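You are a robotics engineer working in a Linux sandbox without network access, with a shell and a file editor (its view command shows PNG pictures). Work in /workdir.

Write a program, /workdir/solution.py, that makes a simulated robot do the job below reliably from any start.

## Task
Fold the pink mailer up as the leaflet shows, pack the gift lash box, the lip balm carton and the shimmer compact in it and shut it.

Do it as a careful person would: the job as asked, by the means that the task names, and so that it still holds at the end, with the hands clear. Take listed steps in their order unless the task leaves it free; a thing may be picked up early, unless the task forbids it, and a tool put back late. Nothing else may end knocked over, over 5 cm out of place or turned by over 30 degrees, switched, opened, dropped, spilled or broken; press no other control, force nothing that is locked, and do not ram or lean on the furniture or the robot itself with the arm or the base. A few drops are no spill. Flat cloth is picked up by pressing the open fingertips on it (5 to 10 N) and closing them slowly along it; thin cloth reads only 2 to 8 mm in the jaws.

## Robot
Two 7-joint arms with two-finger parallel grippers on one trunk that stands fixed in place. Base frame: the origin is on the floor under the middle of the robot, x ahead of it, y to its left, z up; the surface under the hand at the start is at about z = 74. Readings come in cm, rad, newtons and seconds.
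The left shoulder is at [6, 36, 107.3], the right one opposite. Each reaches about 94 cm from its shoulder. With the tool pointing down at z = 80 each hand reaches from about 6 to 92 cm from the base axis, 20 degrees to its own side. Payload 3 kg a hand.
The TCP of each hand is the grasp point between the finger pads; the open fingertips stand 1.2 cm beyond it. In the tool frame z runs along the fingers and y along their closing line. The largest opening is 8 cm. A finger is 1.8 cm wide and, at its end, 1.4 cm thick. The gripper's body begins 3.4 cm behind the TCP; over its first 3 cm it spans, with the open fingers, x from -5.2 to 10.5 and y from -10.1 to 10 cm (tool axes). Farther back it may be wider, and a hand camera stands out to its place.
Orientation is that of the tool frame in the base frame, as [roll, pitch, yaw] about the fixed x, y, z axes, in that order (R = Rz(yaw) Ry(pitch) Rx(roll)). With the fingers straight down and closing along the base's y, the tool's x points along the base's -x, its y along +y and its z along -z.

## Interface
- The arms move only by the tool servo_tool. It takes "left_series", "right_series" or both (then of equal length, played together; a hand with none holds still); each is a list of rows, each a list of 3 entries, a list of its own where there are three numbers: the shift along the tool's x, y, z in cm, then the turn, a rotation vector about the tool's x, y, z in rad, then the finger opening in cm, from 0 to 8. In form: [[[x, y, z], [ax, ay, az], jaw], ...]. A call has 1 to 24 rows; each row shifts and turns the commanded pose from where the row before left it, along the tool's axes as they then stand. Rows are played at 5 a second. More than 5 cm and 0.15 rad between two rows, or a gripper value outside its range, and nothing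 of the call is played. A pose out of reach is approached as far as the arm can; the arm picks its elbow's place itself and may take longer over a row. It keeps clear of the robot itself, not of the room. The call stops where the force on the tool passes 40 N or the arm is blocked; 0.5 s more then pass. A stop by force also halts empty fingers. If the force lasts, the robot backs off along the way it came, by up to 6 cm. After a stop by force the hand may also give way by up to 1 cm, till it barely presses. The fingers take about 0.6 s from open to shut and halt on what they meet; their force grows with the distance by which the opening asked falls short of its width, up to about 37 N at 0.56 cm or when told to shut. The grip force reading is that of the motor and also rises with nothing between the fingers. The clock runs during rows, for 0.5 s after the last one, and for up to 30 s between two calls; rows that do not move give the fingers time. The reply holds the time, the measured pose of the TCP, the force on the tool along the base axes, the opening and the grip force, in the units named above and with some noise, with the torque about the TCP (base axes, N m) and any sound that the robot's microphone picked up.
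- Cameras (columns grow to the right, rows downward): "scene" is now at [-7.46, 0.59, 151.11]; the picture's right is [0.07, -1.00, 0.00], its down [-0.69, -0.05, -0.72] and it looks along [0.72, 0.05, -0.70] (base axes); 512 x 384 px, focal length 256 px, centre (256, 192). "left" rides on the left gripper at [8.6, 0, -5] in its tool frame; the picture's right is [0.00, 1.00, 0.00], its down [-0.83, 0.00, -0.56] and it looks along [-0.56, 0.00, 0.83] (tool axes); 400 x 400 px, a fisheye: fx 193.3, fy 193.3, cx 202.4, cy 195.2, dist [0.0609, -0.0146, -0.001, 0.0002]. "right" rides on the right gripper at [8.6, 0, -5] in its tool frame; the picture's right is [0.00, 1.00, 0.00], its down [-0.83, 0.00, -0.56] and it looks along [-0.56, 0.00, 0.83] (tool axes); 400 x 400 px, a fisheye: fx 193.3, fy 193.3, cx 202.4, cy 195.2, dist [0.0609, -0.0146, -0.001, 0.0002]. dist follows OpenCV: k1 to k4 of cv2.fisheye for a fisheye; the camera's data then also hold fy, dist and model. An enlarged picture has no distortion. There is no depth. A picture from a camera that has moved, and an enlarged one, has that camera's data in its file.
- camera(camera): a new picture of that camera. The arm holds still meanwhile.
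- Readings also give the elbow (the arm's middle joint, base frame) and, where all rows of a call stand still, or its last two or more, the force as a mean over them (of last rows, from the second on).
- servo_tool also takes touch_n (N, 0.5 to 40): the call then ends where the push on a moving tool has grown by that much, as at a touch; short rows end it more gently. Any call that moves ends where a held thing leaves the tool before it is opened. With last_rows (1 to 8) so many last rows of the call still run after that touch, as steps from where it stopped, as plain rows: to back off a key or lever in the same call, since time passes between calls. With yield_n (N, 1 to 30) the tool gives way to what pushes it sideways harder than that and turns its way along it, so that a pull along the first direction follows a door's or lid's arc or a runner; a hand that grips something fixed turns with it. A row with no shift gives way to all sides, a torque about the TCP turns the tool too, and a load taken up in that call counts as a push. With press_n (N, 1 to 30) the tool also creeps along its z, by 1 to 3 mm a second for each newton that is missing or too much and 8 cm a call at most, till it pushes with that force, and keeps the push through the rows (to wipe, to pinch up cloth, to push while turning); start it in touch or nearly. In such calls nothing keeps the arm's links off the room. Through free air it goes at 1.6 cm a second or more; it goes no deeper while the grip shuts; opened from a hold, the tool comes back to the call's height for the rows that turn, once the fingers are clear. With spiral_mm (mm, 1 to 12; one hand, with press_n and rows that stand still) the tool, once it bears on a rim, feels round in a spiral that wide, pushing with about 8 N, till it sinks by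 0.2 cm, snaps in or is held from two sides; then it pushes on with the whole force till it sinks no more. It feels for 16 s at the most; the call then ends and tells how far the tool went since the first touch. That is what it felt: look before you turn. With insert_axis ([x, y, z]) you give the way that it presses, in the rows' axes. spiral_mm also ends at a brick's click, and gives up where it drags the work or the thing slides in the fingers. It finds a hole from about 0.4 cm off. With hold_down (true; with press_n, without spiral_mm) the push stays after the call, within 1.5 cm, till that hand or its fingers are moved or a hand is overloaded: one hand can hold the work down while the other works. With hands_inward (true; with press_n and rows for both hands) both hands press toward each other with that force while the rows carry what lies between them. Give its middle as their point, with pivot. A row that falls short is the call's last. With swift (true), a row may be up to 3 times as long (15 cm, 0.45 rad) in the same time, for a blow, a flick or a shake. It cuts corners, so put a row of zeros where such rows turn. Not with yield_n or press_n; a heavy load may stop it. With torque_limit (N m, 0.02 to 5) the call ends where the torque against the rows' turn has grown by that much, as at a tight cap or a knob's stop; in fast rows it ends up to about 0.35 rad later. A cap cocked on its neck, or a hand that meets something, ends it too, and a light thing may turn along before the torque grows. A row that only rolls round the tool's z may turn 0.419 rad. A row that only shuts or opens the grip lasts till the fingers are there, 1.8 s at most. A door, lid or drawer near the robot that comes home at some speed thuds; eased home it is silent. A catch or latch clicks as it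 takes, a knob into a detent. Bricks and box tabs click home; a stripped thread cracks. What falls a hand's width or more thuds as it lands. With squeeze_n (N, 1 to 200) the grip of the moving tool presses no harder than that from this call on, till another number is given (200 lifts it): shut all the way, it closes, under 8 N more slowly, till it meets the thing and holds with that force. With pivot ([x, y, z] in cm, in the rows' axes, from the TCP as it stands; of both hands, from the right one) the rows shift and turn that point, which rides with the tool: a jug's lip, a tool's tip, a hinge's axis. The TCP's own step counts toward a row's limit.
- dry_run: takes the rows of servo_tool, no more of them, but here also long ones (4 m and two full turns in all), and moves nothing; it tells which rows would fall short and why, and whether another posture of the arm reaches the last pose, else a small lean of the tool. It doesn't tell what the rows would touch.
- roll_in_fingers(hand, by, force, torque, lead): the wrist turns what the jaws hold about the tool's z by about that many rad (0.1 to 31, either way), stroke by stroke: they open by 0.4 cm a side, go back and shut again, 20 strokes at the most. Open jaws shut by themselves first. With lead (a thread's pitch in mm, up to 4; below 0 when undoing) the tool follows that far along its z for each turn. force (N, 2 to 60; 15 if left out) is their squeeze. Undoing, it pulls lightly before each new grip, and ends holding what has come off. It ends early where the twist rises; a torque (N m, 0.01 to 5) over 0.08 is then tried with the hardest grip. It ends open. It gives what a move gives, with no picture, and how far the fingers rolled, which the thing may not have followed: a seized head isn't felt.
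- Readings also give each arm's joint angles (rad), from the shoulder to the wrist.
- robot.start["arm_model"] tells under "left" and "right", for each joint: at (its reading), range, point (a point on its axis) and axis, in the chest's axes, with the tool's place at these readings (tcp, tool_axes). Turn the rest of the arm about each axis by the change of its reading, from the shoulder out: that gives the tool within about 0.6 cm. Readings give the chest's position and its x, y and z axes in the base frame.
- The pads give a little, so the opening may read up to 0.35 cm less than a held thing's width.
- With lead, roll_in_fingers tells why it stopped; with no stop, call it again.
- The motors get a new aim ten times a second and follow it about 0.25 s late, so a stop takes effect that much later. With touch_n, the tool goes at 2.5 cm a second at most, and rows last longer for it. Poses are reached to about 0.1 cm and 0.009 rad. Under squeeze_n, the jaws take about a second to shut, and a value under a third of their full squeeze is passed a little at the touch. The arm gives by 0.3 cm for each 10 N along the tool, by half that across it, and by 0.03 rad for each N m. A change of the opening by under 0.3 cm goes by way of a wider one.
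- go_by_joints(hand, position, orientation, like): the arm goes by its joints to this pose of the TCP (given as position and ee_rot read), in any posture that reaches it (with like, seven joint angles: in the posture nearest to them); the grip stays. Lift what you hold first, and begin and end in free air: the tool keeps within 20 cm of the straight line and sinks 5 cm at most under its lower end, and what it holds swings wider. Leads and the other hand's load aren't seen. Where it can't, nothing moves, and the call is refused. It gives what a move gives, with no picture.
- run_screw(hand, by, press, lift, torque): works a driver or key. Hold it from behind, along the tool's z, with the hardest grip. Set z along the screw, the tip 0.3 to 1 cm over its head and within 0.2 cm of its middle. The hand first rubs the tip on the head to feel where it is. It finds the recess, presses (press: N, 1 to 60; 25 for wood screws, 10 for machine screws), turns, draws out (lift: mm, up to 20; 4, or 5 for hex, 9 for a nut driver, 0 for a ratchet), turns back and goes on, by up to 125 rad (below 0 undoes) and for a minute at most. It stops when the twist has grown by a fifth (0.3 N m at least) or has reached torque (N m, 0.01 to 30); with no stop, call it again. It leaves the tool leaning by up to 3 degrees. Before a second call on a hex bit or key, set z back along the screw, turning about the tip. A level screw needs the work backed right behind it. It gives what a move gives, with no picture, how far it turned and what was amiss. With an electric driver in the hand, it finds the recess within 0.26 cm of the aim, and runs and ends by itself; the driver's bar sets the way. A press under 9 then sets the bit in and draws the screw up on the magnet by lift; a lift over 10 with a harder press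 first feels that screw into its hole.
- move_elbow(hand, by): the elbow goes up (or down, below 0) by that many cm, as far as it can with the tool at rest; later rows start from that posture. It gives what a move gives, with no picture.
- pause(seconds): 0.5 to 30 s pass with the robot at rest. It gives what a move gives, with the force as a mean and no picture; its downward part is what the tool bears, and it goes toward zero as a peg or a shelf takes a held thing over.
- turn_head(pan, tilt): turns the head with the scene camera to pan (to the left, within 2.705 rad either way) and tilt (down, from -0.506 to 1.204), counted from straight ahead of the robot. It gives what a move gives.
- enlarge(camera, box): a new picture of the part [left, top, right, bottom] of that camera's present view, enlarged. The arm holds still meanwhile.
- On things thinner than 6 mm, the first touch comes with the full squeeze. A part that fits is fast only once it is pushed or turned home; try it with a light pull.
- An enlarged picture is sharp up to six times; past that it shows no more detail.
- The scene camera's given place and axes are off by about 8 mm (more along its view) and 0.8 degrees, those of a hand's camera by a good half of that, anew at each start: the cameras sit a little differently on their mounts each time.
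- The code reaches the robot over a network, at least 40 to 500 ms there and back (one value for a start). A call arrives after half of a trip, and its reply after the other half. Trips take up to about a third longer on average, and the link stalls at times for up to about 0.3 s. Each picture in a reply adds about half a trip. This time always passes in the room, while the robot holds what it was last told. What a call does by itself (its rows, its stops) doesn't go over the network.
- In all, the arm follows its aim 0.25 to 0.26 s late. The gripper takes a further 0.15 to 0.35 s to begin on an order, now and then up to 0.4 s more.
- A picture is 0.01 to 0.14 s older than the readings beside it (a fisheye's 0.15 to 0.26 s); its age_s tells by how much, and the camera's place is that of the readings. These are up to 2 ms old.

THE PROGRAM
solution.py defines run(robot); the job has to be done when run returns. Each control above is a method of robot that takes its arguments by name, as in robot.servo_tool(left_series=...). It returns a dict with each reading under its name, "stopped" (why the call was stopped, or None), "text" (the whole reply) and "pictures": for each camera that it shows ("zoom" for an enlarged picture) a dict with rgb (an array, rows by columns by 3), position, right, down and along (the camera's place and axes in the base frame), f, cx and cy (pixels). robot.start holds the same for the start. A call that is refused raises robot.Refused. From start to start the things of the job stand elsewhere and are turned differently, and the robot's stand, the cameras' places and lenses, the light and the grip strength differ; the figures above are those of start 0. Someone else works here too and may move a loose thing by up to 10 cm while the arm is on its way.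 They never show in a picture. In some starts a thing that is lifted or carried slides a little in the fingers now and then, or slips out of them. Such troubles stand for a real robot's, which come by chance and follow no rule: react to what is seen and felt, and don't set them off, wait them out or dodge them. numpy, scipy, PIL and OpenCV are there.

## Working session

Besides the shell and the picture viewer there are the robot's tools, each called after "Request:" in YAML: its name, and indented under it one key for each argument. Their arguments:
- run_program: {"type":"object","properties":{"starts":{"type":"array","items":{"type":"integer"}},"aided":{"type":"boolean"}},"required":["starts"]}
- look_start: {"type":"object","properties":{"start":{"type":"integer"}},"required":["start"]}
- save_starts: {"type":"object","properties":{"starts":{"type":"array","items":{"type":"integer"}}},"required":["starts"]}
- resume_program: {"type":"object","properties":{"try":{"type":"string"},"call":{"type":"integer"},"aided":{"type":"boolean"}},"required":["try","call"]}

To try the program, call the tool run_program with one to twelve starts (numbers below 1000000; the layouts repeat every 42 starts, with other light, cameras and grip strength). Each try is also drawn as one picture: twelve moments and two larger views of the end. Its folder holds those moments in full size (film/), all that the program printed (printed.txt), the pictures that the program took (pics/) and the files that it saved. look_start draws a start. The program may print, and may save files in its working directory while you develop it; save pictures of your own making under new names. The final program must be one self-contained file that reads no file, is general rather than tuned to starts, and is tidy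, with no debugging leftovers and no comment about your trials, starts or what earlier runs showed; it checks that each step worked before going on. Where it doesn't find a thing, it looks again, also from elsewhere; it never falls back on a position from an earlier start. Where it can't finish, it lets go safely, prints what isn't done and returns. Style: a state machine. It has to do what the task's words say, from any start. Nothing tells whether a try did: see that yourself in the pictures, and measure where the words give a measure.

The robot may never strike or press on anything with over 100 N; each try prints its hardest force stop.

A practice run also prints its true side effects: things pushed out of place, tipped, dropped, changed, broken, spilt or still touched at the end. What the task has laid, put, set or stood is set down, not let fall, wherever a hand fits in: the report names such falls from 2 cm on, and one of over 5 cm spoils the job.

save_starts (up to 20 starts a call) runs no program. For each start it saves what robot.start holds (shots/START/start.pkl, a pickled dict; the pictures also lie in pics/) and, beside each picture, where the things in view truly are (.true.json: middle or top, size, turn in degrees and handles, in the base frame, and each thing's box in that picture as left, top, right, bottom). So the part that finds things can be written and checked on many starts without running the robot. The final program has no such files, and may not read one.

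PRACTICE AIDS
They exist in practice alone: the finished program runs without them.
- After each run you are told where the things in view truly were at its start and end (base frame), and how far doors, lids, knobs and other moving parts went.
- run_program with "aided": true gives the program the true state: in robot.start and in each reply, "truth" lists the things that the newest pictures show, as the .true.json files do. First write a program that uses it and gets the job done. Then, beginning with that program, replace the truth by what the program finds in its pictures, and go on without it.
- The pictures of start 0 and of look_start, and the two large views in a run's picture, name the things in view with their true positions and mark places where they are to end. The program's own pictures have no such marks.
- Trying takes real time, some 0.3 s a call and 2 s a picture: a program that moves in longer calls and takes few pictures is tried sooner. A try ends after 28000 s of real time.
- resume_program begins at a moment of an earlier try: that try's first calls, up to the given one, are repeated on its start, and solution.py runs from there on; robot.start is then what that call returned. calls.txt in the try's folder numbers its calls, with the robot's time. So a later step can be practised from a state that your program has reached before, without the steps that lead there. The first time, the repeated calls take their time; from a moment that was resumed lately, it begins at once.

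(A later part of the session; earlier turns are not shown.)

Request:
run_program:
  starts: [0,2,7,9,10,12,14,16]
  aided: true

```text
start 0: the program ran to its end; ended at 38 s after 24 calls; force stops 0; side effects: none; picture: runs/052_start0/film.png
truly, at the start (base frame, cm): pink mailer middle [69.0, 25.3, 74.1], turned -5.0 degrees; gift lash box middle [62.0, -10.9, 75.4], turned -152.0 degrees; pink mailer inside top [69.1, 25.7, 74.3], turned -5.0 degrees; lip balm carton middle [69.8, -6.7, 75.4], turned -152.0 degrees; shimmer compact middle [77.5, -2.5, 75.4], turned 118.0 degrees; gift board middle [69.8, -6.7, 74.3], turned 118.0 degrees; pink mailer left inner wall middle [48.7, 27.2, 74.1], turned to 0.0 degrees (shut 90.0, open 0.0); pink mailer left wall top middle [52.1, 26.9, 74.1], turned to 0.0 degrees (shut 90.0, open 0.0); pink mailer left outer wall middle [55.6, 26.5, 74.1], turned to 0.0 degrees (shut 90.0, open 0.0); pink mailer left front ear middle [55.4, 17.1, 74.1], turned to -0.0 degrees (shut 90.0, open 0.0); pink mailer left back ear middle [57.1, 35.9, 74.1], turned to 0.0 degrees (shut 90.0, open 0.0); pink mailer left lid wing middle [59.3, 45.3, 74.1], turned to 0.0 degrees (shut 90.0, open 0.0); pink mailer front wall middle [68.2, 15.8, 74.1], turned to 0.0 degrees (shut 90.0, open 0.0); pink mailer back wall middle [69.9, 34.8, 74.1], turned to -0.0 degrees (shut 90.0, open 0.0); pink mailer right front ear middle [81.0, 14.7, 74.1], turned to -0.0 degrees (shut 90.0, open 0.0); pink mailer lid middle [70.8, 44.1, 74.1], turned to 0.0 degrees (shut 90.0, open 0.0)
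truly, at the end (base frame, cm): pink mailer middle [69.0, 25.3, 74.1], turned -5.0 degrees; gift lash box middle [62.0, -10.9, 75.4], turned -152.0 degrees; pink mailer inside top [69.1, 25.7, 74.3], turned -5.0 degrees; lip balm carton middle [69.8, -6.7, 75.4], turned -152.0 degrees; shimmer compact middle [77.5, -2.5, 75.4], turned 118.0 degrees; gift board middle [69.8, -6.7, 74.3], turned 118.0 degrees; pink mailer right front ear middle [81.0, 14.7, 74.1], turned to -0.0 degrees (shut 90.0, open 0.0); pink mailer front wall middle [68.2, 15.8, 74.1], turned to 0.0 degrees (shut 90.0, open 0.0); pink mailer right outer wall middle [82.5, 24.0, 74.1], turned to 0.0 degrees (shut 90.0, open 0.0); pink mailer right wall top middle [86.0, 23.7, 74.1], turned to 0.0 degrees (shut 90.0, open 0.0); pink mailer right inner wall middle [89.4, 23.4, 74.1], turned to 0.0 degrees (shut 90.0, open 0.0); pink mailer left front ear middle [55.4, 17.1, 74.1], turned to -0.0 degrees (shut 90.0, open 0.0); pink mailer left lid wing middle [59.3, 45.3, 74.1], turned to 0.0 degrees (shut 90.0, open 0.0); pink mailer right back ear middle [82.7, 33.5, 74.1], turned to 0.0 degrees (shut 90.0, open 0.0); pink mailer left outer wall middle [55.6, 26.5, 74.1], turned to 0.0 degrees (shut 90.0, open 0.0); pink mailer left back ear middle [57.1, 35.9, 74.1], turned to 0.0 degrees (shut 90.0, open 0.0)
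truly, parts that move: pink mailer left inner wall turns from 90 (shut) to 0 (open) degrees: 0 at the start, 0 to 0 on the way, 0 at the end; pink mailer left wall top turns from 90 (shut) to 0 (open) degrees: 0 at the start, 0 to 0 on the way, 0 at the end; pink mailer left outer wall turns from 90 (shut) to 0 (open) degrees: 0 at the start, 0 to 0 on the way, 0 at the end; pink mailer left front ear turns from 90 (shut) to 0 (open) degrees: -0 at the start, -0 to -0 on the way, -0 at the end; pink mailer left back ear turns from 90 (shut) to 0 (open) degrees: 0 at the start, 0 to 0 on the way, 0 at the end; pink mailer left lid wing turns from 90 (shut) to 0 (open) degrees: 0 at the start, 0 to 0 on the way, 0 at the end; pink mailer front wall turns from 90 (shut) to 0 (open) degrees: 0 at the start, 0 to 0 on the way, 0 at the end; pink mailer back wall turns from 90 (shut) to 0 (open) degrees: -0 at the start, -0 to -0 on the way, -0 at the end

start 2: the program ran to its end; ended at 28 s after 24 calls; force stops 0; side effects: none; picture: runs/052_start2/film.png
truly, at the start (base frame, cm): pink mailer middle [54.4, 25.4, 74.1], turned -91.0 degrees; gift lash box middle [56.0, -25.9, 75.4], turned -152.0 degrees; pink mailer inside top [54.8, 25.4, 74.3], turned -91.0 degrees; lip balm carton middle [63.7, -21.8, 75.4], turned -152.0 degrees; shimmer compact middle [71.5, -17.6, 75.4], turned 118.0 degrees; pink mailer right outer wall middle [54.1, 11.9, 74.1], turned to 0.0 degrees (shut 90.0, open 0.0); pink mailer front wall middle [44.8, 25.6, 74.1], turned to 0.0 degrees (shut 90.0, open 0.0); pink mailer right front ear middle [44.7, 12.8, 74.1], turned to -0.0 degrees (shut 90.0, open 0.0); pink mailer right wall top middle [54.0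, 8.4, 74.1], turned to 0.0 degrees (shut 90.0, open 0.0); pink mailer back wall middle [63.9, 25.2, 74.1], turned to -0.0 degrees (shut 90.0, open 0.0); pink mailer right back ear middle [63.5, 12.4, 74.1], turned to 0.0 degrees (shut 90.0, open 0.0); pink mailer right inner wall middle [53.9, 5.0, 74.1], turned to 0.0 degrees (shut 90.0, open 0.0); gift board middle [63.7, -21.8, 74.3], turned 118.0 degrees; pink mailer left outer wall middle [54.6, 38.9, 74.1], turned to 0.0 degrees (shut 90.0, open 0.0); pink mailer left front ear middle [45.2, 38.5, 74.1], turned to -0.0 degrees (shut 90.0, open 0.0); pink mailer left back ear middle [64.1, 38.1, 74.1], turned to 0.0 degrees (shut 90.0, open 0.0)
truly, at the end (base frame, cm): pink mailer middle [54.4, 25.4, 74.1], turned -91.0 degrees; gift lash box middle [56.0, -25.9, 75.4], turned -152.0 degrees; pink mailer inside top [54.8, 25.4, 74.3], turned -91.0 degrees; lip balm carton middle [63.7, -21.8, 75.4], turned -152.0 degrees; shimmer compact middle [71.5, -17.6, 75.4], turned 118.0 degrees; gift board middle [63.7, -21.8, 74.3], turned 118.0 degrees; pink mailer right inner wall middle [53.9, 5.0, 74.1], turned to 0.0 degrees (shut 90.0, open 0.0); pink mailer right back ear middle [63.5, 12.4, 74.1], turned to 0.0 degrees (shut 90.0, open 0.0); pink mailer right lid wing middle [73.2, 13.5, 74.1], turned to 0.0 degrees (shut 90.0, open 0.0); pink mailer right wall top middle [54.0, 8.4, 74.1], turned to 0.0 degrees (shut 90.0, open 0.0); pink mailer left front ear middle [45.2, 38.5, 74.1], turned to -0.0 degrees (shut 90.0, open 0.0); pink mailer left inner wall middle [54.8, 45.8, 74.1], turned to 0.0 degrees (shut 90.0, open 0.0); pink mailer left wall top middle [54.7, 42.4, 74.1], turned to 0.0 degrees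 (shut 90.0, open 0.0); pink mailer right outer wall middle [54.1, 11.9, 74.1], turned to 0.0 degrees (shut 90.0, open 0.0); pink mailer left outer wall middle [54.6, 38.9, 74.1], turned to 0.0 degrees (shut 90.0, open 0.0); pink mailer front wall middle [44.8, 25.6, 74.1], turned to 0.0 degrees (shut 90.0, open 0.0)
truly, parts that move: pink mailer right outer wall turns from 90 (shut) to 0 (open) degrees: 0 at the start, 0 to 0 on the way, 0 at the end; pink mailer front wall turns from 90 (shut) to 0 (open) degrees: 0 at the start, 0 to 0 on the way, 0 at the end; pink mailer right front ear turns from 90 (shut) to 0 (open) degrees: -0 at the start, -0 to -0 on the way, -0 at the end; pink mailer right wall top turns from 90 (shut) to 0 (open) degrees: 0 at the start, 0 to 0 on the way, 0 at the end; pink mailer back wall turns from 90 (shut) to 0 (open) degrees: -0 at the start, -0 to -0 on the way, -0 at the end; pink mailer right back ear turns from 90 (shut) to 0 (open) degrees: 0 at the start, 0 to 0 on the way, 0 at the end; pink mailer right inner wall turns from 90 (shut) to 0 (open) degrees: 0 at the start, 0 to 0 on the way, 0 at the end; pink mailer left outer wall turns from 90 (shut) to 0 (open) degrees: 0 at the start, 0 to 0 on the way, 0 at the end

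start 7: the program ran to its end; ended at 32 s after 24 calls; force stops 0; side effects: none; picture: runs/052_start7/film.png
truly, at the start (base frame, cm): pink mailer middle [51.7, 6.2, 74.1], turned -105.0 degrees; gift lash box middle [49.8, -43.5, 75.4], turned -91.0 degrees; pink mailer inside top [52.0, 6.1, 74.3], turned -105.0 degrees; lip balm carton middle [50.1, -34.7, 75.4], turned -91.0 degrees; shimmer compact middle [50.3, -25.9, 75.4], turned 179.0 degrees; pink mailer front wall middle [42.5, 8.7, 74.1], turned to 0.0 degrees (shut 90.0, open 0.0); pink mailer left front ear middle [46.0, 21.1, 74.1], turned to -0.0 degrees (shut 90.0, open 0.0); pink mailer left outer wall middle [55.2, 19.2, 74.1], turned to 0.0 degrees (shut 90.0, open 0.0); pink mailer back wall middle [60.9, 3.7, 74.1], turned to -0.0 degrees (shut 90.0, open 0.0); pink mailer right front ear middle [39.2, -3.7, 74.1], turned to -0.0 degrees (shut 90.0, open 0.0); pink mailer right outer wall middle [48.1, -6.8, 74.1], turned to 0.0 degrees (shut 90.0, open 0.0); pink mailer left wall top middle [56.2, 22.6, 74.1], turned to 0.0 degrees (shut 90.0, open 0.0); pink mailer right wall top middle [47.1, -10.2, 74.1], turned to 0.0 degrees (shut 90.0, open 0.0); pink mailer left back ear middle [64.2, 16.1, 74.1], turned to 0.0 degrees (shut 90.0, open 0.0); pink mailer right back ear middle [57.3, -8.7, 74.1], turned to 0.0 degrees (shut 90.0, open 0.0); pink mailer left inner wall middle [57.1, 25.9, 74.1], turned to 0.0 degrees (shut 90.0, open 0.0)
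truly, at the end (base frame, cm): pink mailer middle [51.7, 6.2, 74.1], turned -105.0 degrees; gift lash box middle [49.8, -43.5, 75.4], turned -91.0 degrees; pink mailer inside top [52.0, 6.1, 74.3], turned -105.0 degrees; lip balm carton middle [50.1, -34.7, 75.4], turned -91.0 degrees; shimmer compact middle [50.3, -25.9, 75.4], turned 179.0 degrees; gift board middle [50.1, -34.7, 74.3], turned 179.0 degrees; pink mailer right inner wall middle [46.2, -13.5, 74.1], turned to 0.0 degrees (shut 90.0, open 0.0); pink mailer right wall top middle [47.1, -10.2, 74.1], turned to 0.0 degrees (shut 90.0, open 0.0); pink mailer right back ear middle [57.3, -8.7, 74.1], turned to 0.0 degrees (shut 90.0, open 0.0); pink mailer right outer wall middle [48.1, -6.8, 74.1], turned to 0.0 degrees (shut 90.0, open 0.0); pink mailer right lid wing middle [67.0, -10.0, 74.1], turned to 0.0 degrees (shut 90.0, open 0.0); pink mailer right front ear middle [39.2, -3.7, 74.1], turned to -0.0 degrees (shut 90.0, open 0.0); pink mailer back wall middle [60.9, 3.7, 74.1], turned to -0.0 degrees (shut 90.0, open 0.0); pink mailer lid middle [69.9, 1.2, 74.1], turned to 0.0 degrees (shut 90.0, open 0.0); pink mailer front wall middle [42.5, 8.7, 74.1], turned to 0.0 degrees (shut 90.0, open 0.0); pink mailer tuck flap middle [78.6, -1.2, 74.1], turned to -0.0 degrees (shut 90.0, open 0.0)
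truly, parts that move: pink mailer front wall turns from 90 (shut) to 0 (open) degrees: 0 at the start, 0 to 0 on the way, 0 at the end; pink mailer left front ear turns from 90 (shut) to 0 (open) degrees: -0 at the start, -0 to -0 on the way, -0 at the end; pink mailer left outer wall turns from 90 (shut) to 0 (open) degrees: 0 at the start, 0 to 0 on the way, 0 at the end; pink mailer back wall turns from 90 (shut) to 0 (open) degrees: -0 at the start, -0 to -0 on the way, -0 at the end; pink mailer right front ear turns from 90 (shut) to 0 (open) degrees: -0 at the start, -0 to -0 on the way, -0 at the end; pink mailer right outer wall turns from 90 (shut) to 0 (open) degrees: 0 at the start, 0 to 0 on the way, 0 at the end; pink mailer left wall top turns from 90 (shut) to 0 (open) degrees: 0 at the start, 0 to 0 on the way, 0 at the end; pink mailer right wall top turns from 90 (shut) to 0 (open) degrees: 0 at the start, 0 to 0 on the way, 0 at the end

start 9: the program ran to its end; ended at 25 s after 24 calls; force stops 0; side effects: none; picture: runs/052_start9/film.png
truly, at the start (base frame, cm): pink mailer middle [59.0, -0.5, 74.1], turned -11.0 degrees; gift lash box middle [42.4, -34.1, 75.4], turned -79.0 degrees; pink mailer inside top [59.1, -0.1, 74.3], turned -11.0 degrees; lip balm carton middle [40.7, -25.5, 75.4], turned -79.0 degrees; shimmer compact middle [39.1, -16.8, 75.4], turned -169.0 degrees; gift board middle [40.7, -25.5, 74.3], turned -169.0 degrees; pink mailer back wall middle [60.9, 8.9, 74.1], turned to -0.0 degrees (shut 90.0, open 0.0); pink mailer left outer wall middle [45.8, 2.1, 74.1], turned to 0.0 degrees (shut 90.0, open 0.0); pink mailer left back ear middle [48.2, 11.3, 74.1], turned to 0.0 degrees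 (shut 90.0, open 0.0); pink mailer front wall middle [57.1, -9.9, 74.1], turned to 0.0 degrees (shut 90.0, open 0.0); pink mailer left wall top middle [42.3, 2.8, 74.1], turned to 0.0 degrees (shut 90.0, open 0.0); pink mailer lid middle [62.7, 18.0, 74.1], turned to 0.0 degrees (shut 90.0, open 0.0); pink mailer left front ear middle [44.5, -7.2, 74.1], turned to -0.0 degrees (shut 90.0, open 0.0); pink mailer right back ear middle [73.5, 6.2, 74.1], turned to 0.0 degrees (shut 90.0, open 0.0); pink mailer right outer wall middle [72.2, -3.2, 74.1], turned to 0.0 degrees (shut 90.0, open 0.0); pink mailer left lid wing middle [51.4, 20.5, 74.1], turned to 0.0 degrees (shut 90.0, open 0.0)
truly, at the end (base frame, cm): pink mailer middle [59.0, -0.5, 74.1], turned -11.0 degrees; gift lash box middle [42.4, -34.1, 75.4], turned -79.0 degrees; pink mailer inside top [59.1, -0.1, 74.3], turned -11.0 degrees; lip balm carton middle [40.7, -25.5, 75.4], turned -79.0 degrees; shimmer compact middle [39.1, -16.8, 75.4], turned -169.0 degrees; gift board middle [40.7, -25.5, 74.3], turned -169.0 degrees; pink mailer left front ear middle [44.5, -7.2, 74.1], turned to -0.0 degrees (shut 90.0, open 0.0); pink mailer front wall middle [57.1, -9.9, 74.1], turned to 0.0 degrees (shut 90.0, open 0.0); pink mailer left wall top middle [42.3, 2.8, 74.1], turned to 0.0 degrees (shut 90.0, open 0.0); pink mailer left outer wall middle [45.8, 2.1, 74.1], turned to 0.0 degrees (shut 90.0, open 0.0); pink mailer left inner wall middle [39.0, 3.5, 74.1], turned to 0.0 degrees (shut 90.0, open 0.0); pink mailer left back ear middle [48.2, 11.3, 74.1], turned to 0.0 degrees (shut 90.0, open 0.0); pink mailer right front ear middle [69.7, -12.3, 74.1], turned to -0.0 degrees (shut 90.0, open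 0.0); pink mailer back wall middle [60.9, 8.9, 74.1], turned to -0.0 degrees (shut 90.0, open 0.0); pink mailer right outer wall middle [72.2, -3.2, 74.1], turned to 0.0 degrees (shut 90.0, open 0.0); pink mailer right wall top middle [75.6, -3.9, 74.1], turned to 0.0 degrees (shut 90.0, open 0.0)
truly, parts that move: pink mailer back wall turns from 90 (shut) to 0 (open) degrees: -0 at the start, -0 to -0 on the way, -0 at the end; pink mailer left outer wall turns from 90 (shut) to 0 (open) degrees: 0 at the start, 0 to 0 on the way, 0 at the end; pink mailer left back ear turns from 90 (shut) to 0 (open) degrees: 0 at the start, 0 to 0 on the way, 0 at the end; pink mailer front wall turns from 90 (shut) to 0 (open) degrees: 0 at the start, 0 to 0 on the way, 0 at the end; pink mailer left wall top turns from 90 (shut) to 0 (open) degrees: 0 at the start, 0 to 0 on the way, 0 at the end; pink mailer lid turns from 90 (shut) to 0 (open) degrees: 0 at the start, 0 to 0 on the way, 0 at the end; pink mailer left front ear turns from 90 (shut) to 0 (open) degrees: -0 at the start, -0 to -0 on the way, -0 at the end; pink mailer right back ear turns from 90 (shut) to 0 (open) degrees: 0 at the start, 0 to 0 on the way, 0 at the end

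start 10: the program ran to its end; ended at 26 s after 24 calls; force stops 0; side effects: none; picture: runs/052_start10/film.png
truly, at the start (base frame, cm): pink mailer middle [54.3, 11.5, 74.1], turned -85.0 degrees; gift lash box middle [49.9, -27.2, 75.4], turned 165.0 degrees; pink mailer inside top [54.7, 11.5, 74.3], turned -85.0 degrees; lip balm carton middle [58.3, -29.5, 75.4], turned 165.0 degrees; shimmer compact middle [66.8, -31.9, 75.4], turned 75.0 degrees; gift board middle [58.3, -29.5, 74.3], turned 75.0 degrees; pink mailer front wall middle [44.8, 10.7, 74.1], turned to 0.0 degrees (shut 90.0, open 0.0); pink mailer left outer wall middle [53.2, 24.9, 74.1], turned to 0.0 degrees (shut 90.0, open 0.0); pink mailer left front ear middle [43.9, 23.5, 74.1], turned to -0.0 degrees (shut 90.0, open 0.0); pink mailer left wall top middle [52.9, 28.4, 74.1], turned to 0.0 degrees (shut 90.0, open 0.0); pink mailer left inner wall middle [52.6, 31.8, 74.1], turned to 0.0 degrees (shut 90.0, open 0.0); pink mailer back wall middle [63.9, 12.3, 74.1], turned to -0.0 degrees (shut 90.0, open 0.0); pink mailer left back ear middle [62.6, 25.1, 74.1], turned to 0.0 degrees (shut 90.0, open 0.0); pink mailer right front ear middle [46.0, -2.1, 74.1], turned to -0.0 degrees (shut 90.0, open 0.0); pink mailer right outer wall middle [55.5, -2.0, 74.1], turned to 0.0 degrees (shut 90.0, open 0.0); pink mailer right back ear middle [64.8, -0.5, 74.1], turned to 0.0 degrees (shut 90.0, open 0.0)
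truly, at the end (base frame, cm): pink mailer middle [54.3, 11.5, 74.1], turned -85.0 degrees; gift lash box middle [49.9, -27.2, 75.4], turned 165.0 degrees; pink mailer inside top [54.7, 11.5, 74.3], turned -85.0 degrees; lip balm carton middle [58.3, -29.5, 75.4], turned 165.0 degrees; shimmer compact middle [66.8, -31.9, 75.4], turned 75.0 degrees; gift board middle [58.3, -29.5, 74.3], turned 75.0 degrees; pink mailer right inner wall middle [56.0, -8.9, 74.1], turned to 0.0 degrees (shut 90.0, open 0.0); pink mailer right wall top middle [55.8, -5.5, 74.1], turned to 0.0 degrees (shut 90.0, open 0.0); pink mailer right back ear middle [64.8, -0.5, 74.1], turned to 0.0 degrees (shut 90.0, open 0.0); pink mailer right outer wall middle [55.5, -2.0, 74.1], turned to 0.0 degrees (shut 90.0, open 0.0); pink mailer right lid wing middle [74.3, 1.6, 74.1], turned to 0.0 degrees (shut 90.0, open 0.0); pink mailer right front ear middle [46.0, -2.1, 74.1], turned to -0.0 degrees (shut 90.0, open 0.0); pink mailer left inner wall middle [52.6, 31.8, 74.1], turned to 0.0 degrees (shut 90.0, open 0.0); pink mailer left wall top middle [52.9, 28.4, 74.1], turned to 0.0 degrees (shut 90.0, open 0.0); pink mailer left front ear middle [43.9, 23.5, 74.1], turned to -0.0 degrees (shut 90.0, open 0.0); pink mailer left outer wall middle [53.2, 24.9, 74.1], turned to 0.0 degrees (shut 90.0, open 0.0)
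truly, parts that move: pink mailer front wall turns from 90 (shut) to 0 (open) degrees: 0 at the start, 0 to 0 on the way, 0 at the end; pink mailer left outer wall turns from 90 (shut) to 0 (open) degrees: 0 at the start, 0 to 0 on the way, 0 at the end; pink mailer left front ear turns from 90 (shut) to 0 (open) degrees: -0 at the start, -0 to -0 on the way, -0 at the end; pink mailer left wall top turns from 90 (shut) to 0 (open) degrees: 0 at the start, 0 to 0 on the way, 0 at the end; pink mailer left inner wall turns from 90 (shut) to 0 (open) degrees: 0 at the start, 0 to 0 on the way, 0 at the end; pink mailer back wall turns from 90 (shut) to 0 (open) degrees: -0 at the start, -0 to -0 on the way, -0 at the end; pink mailer left back ear turns from 90 (shut) to 0 (open) degrees: 0 at the start, 0 to 0 on the way, 0 at the end; pink mailer right front ear turns from 90 (shut) to 0 (open) degrees: -0 at the start, -0 to -0 on the way, -0 at the end

start 12: the program ran to its end; ended at 32 s after 24 calls; force stops 0; side effects: none; picture: runs/052_start12/film.png
truly, at the start (base frame, cm): pink mailer middle [53.1, 27.4, 74.1], turned -149.0 degrees; gift lash box middle [60.8, -14.3, 75.4], turned 43.0 degrees; pink mailer inside top [53.3, 27.1, 74.3], turned -149.0 degrees; lip balm carton middle [54.3, -20.2, 75.4], turned 43.0 degrees; shimmer compact middle [47.9, -26.2, 75.4], turned -47.0 degrees; gift board middle [54.3, -20.2, 74.3], turned -47.0 degrees; pink mailer left outer wall middle [64.6, 34.4, 74.1], turned to 0.0 degrees (shut 90.0, open 0.0); pink mailer left back ear middle [69.0, 26.1, 74.1], turned to 0.0 degrees (shut 90.0, open 0.0); pink mailer left wall top middle [67.6, 36.2, 74.1], turned to 0.0 degrees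 (shut 90.0, open 0.0); pink mailer back wall middle [58.0, 19.3, 74.1], turned to -0.0 degrees (shut 90.0, open 0.0); pink mailer left inner wall middle [70.5, 38.0, 74.1], turned to 0.0 degrees (shut 90.0, open 0.0); pink mailer left front ear middle [59.2, 42.2, 74.1], turned to -0.0 degrees (shut 90.0, open 0.0); pink mailer front wall middle [48.1, 35.6, 74.1], turned to 0.0 degrees (shut 90.0, open 0.0); pink mailer left lid wing middle [72.9, 17.1, 74.1], turned to 0.0 degrees (shut 90.0, open 0.0); pink mailer lid middle [62.9, 11.2, 74.1], turned to 0.0 degrees (shut 90.0, open 0.0); pink mailer right outer wall middle [41.5, 20.4, 74.1], turned to 0.0 degrees (shut 90.0, open 0.0)
truly, at the end (base frame, cm): pink mailer middle [53.1, 27.4, 74.1], turned -149.0 degrees; gift lash box middle [60.8, -14.3, 75.4], turned 43.0 degrees; pink mailer inside top [53.3, 27.1, 74.3], turned -149.0 degrees; lip balm carton middle [54.3, -20.2, 75.4], turned 43.0 degrees; shimmer compact middle [47.9, -26.2, 75.4], turned -47.0 degrees; gift board middle [54.3, -20.2, 74.3], turned -47.0 degrees; pink mailer right lid wing middle [53.1, 5.1, 74.1], turned to 0.0 degrees (shut 90.0, open 0.0); pink mailer front wall middle [48.1, 35.6, 74.1], turned to 0.0 degrees (shut 90.0, open 0.0); pink mailer tuck flap middle [67.6, 3.5, 74.1], turned to -0.0 degrees (shut 90.0, open 0.0); pink mailer right front ear middle [37.2, 28.8, 74.1], turned to -0.0 degrees (shut 90.0, open 0.0); pink mailer left front ear middle [59.2, 42.2, 74.1], turned to -0.0 degrees (shut 90.0, open 0.0); pink mailer right back ear middle [47.0, 12.7, 74.1], turned to 0.0 degrees (shut 90.0, open 0.0); pink mailer lid middle [62.9, 11.2, 74.1], turned to 0.0 degrees (shut 90.0, open 0.0); pink mailer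 right outer wall middle [41.5, 20.4, 74.1], turned to 0.0 degrees (shut 90.0, open 0.0); pink mailer left outer wall middle [64.6, 34.4, 74.1], turned to 0.0 degrees (shut 90.0, open 0.0); pink mailer right wall top middle [38.6, 18.6, 74.1], turned to 0.0 degrees (shut 90.0, open 0.0)
truly, parts that move: pink mailer left outer wall turns from 90 (shut) to 0 (open) degrees: 0 at the start, 0 to 0 on the way, 0 at the end; pink mailer left back ear turns from 90 (shut) to 0 (open) degrees: 0 at the start, 0 to 0 on the way, 0 at the end; pink mailer left wall top turns from 90 (shut) to 0 (open) degrees: 0 at the start, 0 to 0 on the way, 0 at the end; pink mailer back wall turns from 90 (shut) to 0 (open) degrees: -0 at the start, -0 to -0 on the way, -0 at the end; pink mailer left inner wall turns from 90 (shut) to 0 (open) degrees: 0 at the start, 0 to 0 on the way, 0 at the end; pink mailer left front ear turns from 90 (shut) to 0 (open) degrees: -0 at the start, -0 to -0 on the way, -0 at the end; pink mailer front wall turns from 90 (shut) to 0 (open) degrees: 0 at the start, 0 to 0 on the way, 0 at the end; pink mailer left lid wing turns from 90 (shut) to 0 (open) degrees: 0 at the start, 0 to 0 on the way, 0 at the end

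start 14: the program ran to its end; ended at 29 s after 24 calls; force stops 0; side effects: none; picture: runs/052_start14/film.png
truly, at the start (base frame, cm): pink mailer middle [56.1, 9.9, 74.1], turned -59.0 degrees; gift lash box middle [60.4, -27.4, 75.4], turned 75.0 degrees; pink mailer inside top [56.5, 10.1, 74.3], turned -59.0 degrees; lip balm carton middle [58.2, -35.9, 75.4], turned 75.0 degrees; shimmer compact middle [55.9, -44.4, 75.4], turned -15.0 degrees; pink mailer front wall middle [48.0, 5.0, 74.1], turned to 0.0 degrees (shut 90.0, open 0.0); pink mailer left outer wall middle [49.2, 21.5, 74.1], turned to 0.0 degrees (shut 90.0, open 0.0); pink mailer back wall middle [64.3, 14.8, 74.1], turned to -0.0 degrees (shut 90.0, open 0.0); pink mailer left front ear middle [41.4, 16.1, 74.1], turned to -0.0 degrees (shut 90.0, open 0.0); gift board middle [58.2, -35.9, 74.3], turned -15.0 degrees; pink mailer left wall top middle [47.4, 24.5, 74.1], turned to 0.0 degrees (shut 90.0, open 0.0); pink mailer right outer wall middle [63.1, -1.7, 74.1], turned to 0.0 degrees (shut 90.0, open 0.0); pink mailer right front ear middle [54.7, -6.0, 74.1], turned to -0.0 degrees (shut 90.0, open 0.0); pink mailer left back ear middle [57.6, 25.8, 74.1], turned to 0.0 degrees (shut 90.0, open 0.0); pink mailer left inner wall middle [45.6, 27.4, 74.1], turned to 0.0 degrees (shut 90.0, open 0.0); pink mailer right wall top middle [64.9, -4.6, 74.1], turned to 0.0 degrees (shut 90.0, open 0.0)
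truly, at the end (base frame, cm): pink mailer middle [56.1, 9.9, 74.1], turned -59.0 degrees; gift lash box middle [60.4, -27.4, 75.4], turned 75.0 degrees; pink mailer inside top [56.5, 10.1, 74.3], turned -59.0 degrees; lip balm carton middle [58.2, -35.9, 75.4], turned 75.0 degrees; shimmer compact middle [55.9, -44.4, 75.4], turned -15.0 degrees; gift board middle [58.2, -35.9, 74.3], turned -15.0 degrees; pink mailer left inner wall middle [45.6, 27.4, 74.1], turned to 0.0 degrees (shut 90.0, open 0.0); pink mailer right inner wall middle [66.7, -7.6, 74.1], turned to 0.0 degrees (shut 90.0, open 0.0); pink mailer right front ear middle [54.7, -6.0, 74.1], turned to -0.0 degrees (shut 90.0, open 0.0); pink mailer left wall top middle [47.4, 24.5, 74.1], turned to 0.0 degrees (shut 90.0, open 0.0); pink mailer right wall top middle [64.9, -4.6, 74.1], turned to 0.0 degrees (shut 90.0, open 0.0); pink mailer left outer wall middle [49.2, 21.5, 74.1], turned to 0.0 degrees (shut 90.0, open 0.0); pink mailer left back ear middle [57.6, 25.8, 74.1], turned to 0.0 degrees (shut 90.0, open 0.0); pink mailer right outer wall middle [63.1, -1.7, 74.1], turned to 0.0 degrees (shut 90.0, open 0.0)
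truly, parts that move: pink mailer front wall turns from 90 (shut) to 0 (open) degrees: 0 at the start, 0 to 0 on the way, 0 at the end; pink mailer left outer wall turns from 90 (shut) to 0 (open) degrees: 0 at the start, 0 to 0 on the way, 0 at the end; pink mailer back wall turns from 90 (shut) to 0 (open) degrees: -0 at the start, -0 to -0 on the way, -0 at the end; pink mailer left front ear turns from 90 (shut) to 0 (open) degrees: -0 at the start, -0 to -0 on the way, -0 at the end; pink mailer left wall top turns from 90 (shut) to 0 (open) degrees: 0 at the start, 0 to 0 on the way, 0 at the end; pink mailer right outer wall turns from 90 (shut) to 0 (open) degrees: 0 at the start, 0 to 0 on the way, 0 at the end; pink mailer right front ear turns from 90 (shut) to 0 (open) degrees: -0 at the start, -0 to -0 on the way, -0 at the end; pink mailer left back ear turns from 90 (shut) to 0 (open) degrees: 0 at the start, 0 to 0 on the way, 0 at the end

start 16: the program ran to its end; ended at 28 s after 24 calls; force stops 0; side effects: none; picture: runs/052_start16/film.png
truly, at the start (base frame, cm): pink mailer middle [40.1, 17.3, 74.1], turned -67.0 degrees; gift lash box middle [50.5, -17.9, 75.4], turned 64.0 degrees; pink mailer inside top [40.4, 17.4, 74.3], turned -67.0 degrees; lip balm carton middle [46.7, -25.8, 75.4], turned 64.0 degrees; shimmer compact middle [42.9, -33.8, 75.4], turned -26.0 degrees; pink mailer right back ear middle [53.7, 9.1, 74.1], turned to 0.0 degrees (shut 90.0, open 0.0); pink mailer right lid wing middle [62.1, 14.0, 74.1], turned to 0.0 degrees (shut 90.0, open 0.0); pink mailer back wall middle [48.9, 21.0, 74.1], turned to -0.0 degrees (shut 90.0, open 0.0); pink mailer right outer wall middle [45.3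, 4.8, 74.1], turned to 0.0 degrees (shut 90.0, open 0.0); pink mailer right wall top middle [46.6, 1.6, 74.1], turned to 0.0 degrees (shut 90.0, open 0.0); pink mailer lid middle [57.5, 24.6, 74.1], turned to 0.0 degrees (shut 90.0, open 0.0); pink mailer right inner wall middle [47.9, -1.5, 74.1], turned to 0.0 degrees (shut 90.0, open 0.0); gift board middle [46.7, -25.8, 74.3], turned -26.0 degrees; pink mailer tuck flap middle [65.9, 28.1, 74.1], turned to -0.0 degrees (shut 90.0, open 0.0); pink mailer right front ear middle [36.3, 1.8, 74.1], turned to -0.0 degrees (shut 90.0, open 0.0); pink mailer front wall middle [31.3, 13.6, 74.1], turned to 0.0 degrees (shut 90.0, open 0.0)
truly, at the end (base frame, cm): pink mailer middle [40.1, 17.3, 74.1], turned -67.0 degrees; gift lash box middle [50.5, -17.9, 75.4], turned 64.0 degrees; pink mailer inside top [40.4, 17.4, 74.3], turned -67.0 degrees; lip balm carton middle [46.7, -25.8, 75.4], turned 64.0 degrees; shimmer compact middle [42.9, -33.8, 75.4], turned -26.0 degrees; gift board middle [46.7, -25.8, 74.3], turned -26.0 degrees; pink mailer right inner wall middle [47.9, -1.5, 74.1], turned to 0.0 degrees (shut 90.0, open 0.0); pink mailer left inner wall middle [32.2, 36.1, 74.1], turned to 0.0 degrees (shut 90.0, open 0.0); pink mailer left wall top middle [33.5, 33.0, 74.1], turned to 0.0 degrees (shut 90.0, open 0.0); pink mailer left back ear middle [43.8, 32.8, 74.1], turned to 0.0 degrees (shut 90.0, open 0.0); pink mailer right wall top middle [46.6, 1.6, 74.1], turned to 0.0 degrees (shut 90.0, open 0.0); pink mailer left outer wall middle [34.9, 29.8, 74.1], turned to 0.0 degrees (shut 90.0, open 0.0); pink mailer left lid wing middle [53.2, 35.3, 74.1], turned to 0.0 degrees (shut 90.0, open 0.0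); pink mailer right front ear middle [36.3, 1.8, 74.1], turned to -0.0 degrees (shut 90.0, open 0.0); pink mailer right outer wall middle [45.3, 4.8, 74.1], turned to 0.0 degrees (shut 90.0, open 0.0); pink mailer left front ear middle [26.4, 25.5, 74.1], turned to -0.0 degrees (shut 90.0, open 0.0)
truly, parts that move: pink mailer right back ear turns from 90 (shut) to 0 (open) degrees: 0 at the start, 0 to 0 on the way, 0 at the end; pink mailer right lid wing turns from 90 (shut) to 0 (open) degrees: 0 at the start, 0 to 0 on the way, 0 at the end; pink mailer back wall turns from 90 (shut) to 0 (open) degrees: -0 at the start, -0 to -0 on the way, -0 at the end; pink mailer right outer wall turns from 90 (shut) to 0 (open) degrees: 0 at the start, 0 to 0 on the way, 0 at the end; pink mailer right wall top turns from 90 (shut) to 0 (open) degrees: 0 at the start, 0 to 0 on the way, 0 at the end; pink mailer lid turns from 90 (shut) to 0 (open) degrees: 0 at the start, 0 to 0 on the way, 0 at the end; pink mailer right inner wall turns from 90 (shut) to 0 (open) degrees: 0 at the start, 0 to 0 on the way, 0 at the end; pink mailer tuck flap turns from 90 (shut) to 0 (open) degrees: -0 at the start, -0 to -0 on the way, -0 at the end
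```

```bash
cd /workdir; ls -d runs/* | tail -8; for d in $(ls -d runs/* | tail -8); do stat -c '%y %n' $d/solution.py $d/printed.txt $(ls $d/pics/* | head -1); done | cut -c12-19,36-
```

```text
runs/052_start0
runs/052_start10
runs/052_start12
runs/052_start14
runs/052_start16
runs/052_start2
runs/052_start7
runs/052_start9
01:07:11 runs/052_start0/solution.py
01:08:06 runs/052_start0/printed.txt
00:00:00 runs/052_start0/pics/000_left.json
01:07:10 runs/052_start10/solution.py
01:07:56 runs/052_start10/printed.txt
00:00:00 runs/052_start10/pics/000_left.json
01:06:42 runs/052_start12/solution.py
01:07:33 runs/052_start12/printed.txt
00:00:00 runs/052_start12/pics/000_left.json
01:06:43 runs/052_start14/solution.py
01:07:32 runs/052_start14/printed.txt
00:00:00 runs/052_start14/pics/000_left.json
01:07:09 runs/052_start16/solution.py
01:07:56 runs/052_start16/printed.txt
00:00:00 runs/052_start16/pics/000_left.json
01:07:10 runs/052_start2/solution.py
01:07:58 runs/052_start2/printed.txt
00:00:00 runs/052_start2/pics/000_left.json
01:06:42 runs/052_start7/solution.py
01:07:33 runs/052_start7/printed.txt
00:00:00 runs/052_start7/pics/000_left.json
01:06:42 runs/052_start9/solution.py
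01:07:26 runs/052_start9/printed.txt
00:00:00 runs/052_start9/pics/000_left.json
```

```bash
cd /workdir
python3 - <<'E'
import pickle,cv2,numpy as np
rows=[]
for s in (0,10,12,16):
    D=pickle.load(open(f'runs/052_start{s}/data.pkl','rb'))
    rows.append(np.hstack([cv2.resize(np.array(D[k]['rgb']),(int(270*D[k]['rgb'].shape[1]/D[k]['rgb'].shape[0]),270),interpolation=cv2.INTER_AREA) for k in ('wide','left0','left2','right0','gift lash box80')]))
cv2.imwrite('/tmp/m.png',np.vstack(rows)[...,::-1])
print({k:(v if k!='rgb' else v.shape) for k,v in D['zoom'].items()});print({k:(v if k!='rgb' else v.shape) for k,v in D['left0'].items()})
E
```

```text
{'position': array([ -7.94,   0.83, 150.39]), 'right': array([ 0.0975, -0.9952,  0.    ]), 'down': array([-0.7486, -0.0734, -0.6589]), 'along': array([ 0.6558,  0.0643, -0.7522]), 'f': 706.3, 'cx': 357.7, 'cy': 125.3, 'age_s': 0.019, 'rgb': (384, 512, 3)}
{'position': array([ 39.99,  41.5 , 105.  ]), 'right': array([ 0.9668,  0.2559, -0.002 ]), 'down': array([ 0.2125, -0.799 ,  0.5626]), 'along': array([ 0.1423, -0.5443, -0.8267]), 'f': 193.3, 'cx': 202.4, 'cy': 195.2, 'fy': 193.3, 'dist': array([ 0.0609, -0.0146, -0.001 ,  0.0002]), 'model': 'fisheye', 'age_s': 0.163, 'rgb': (400, 400, 3)}
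```

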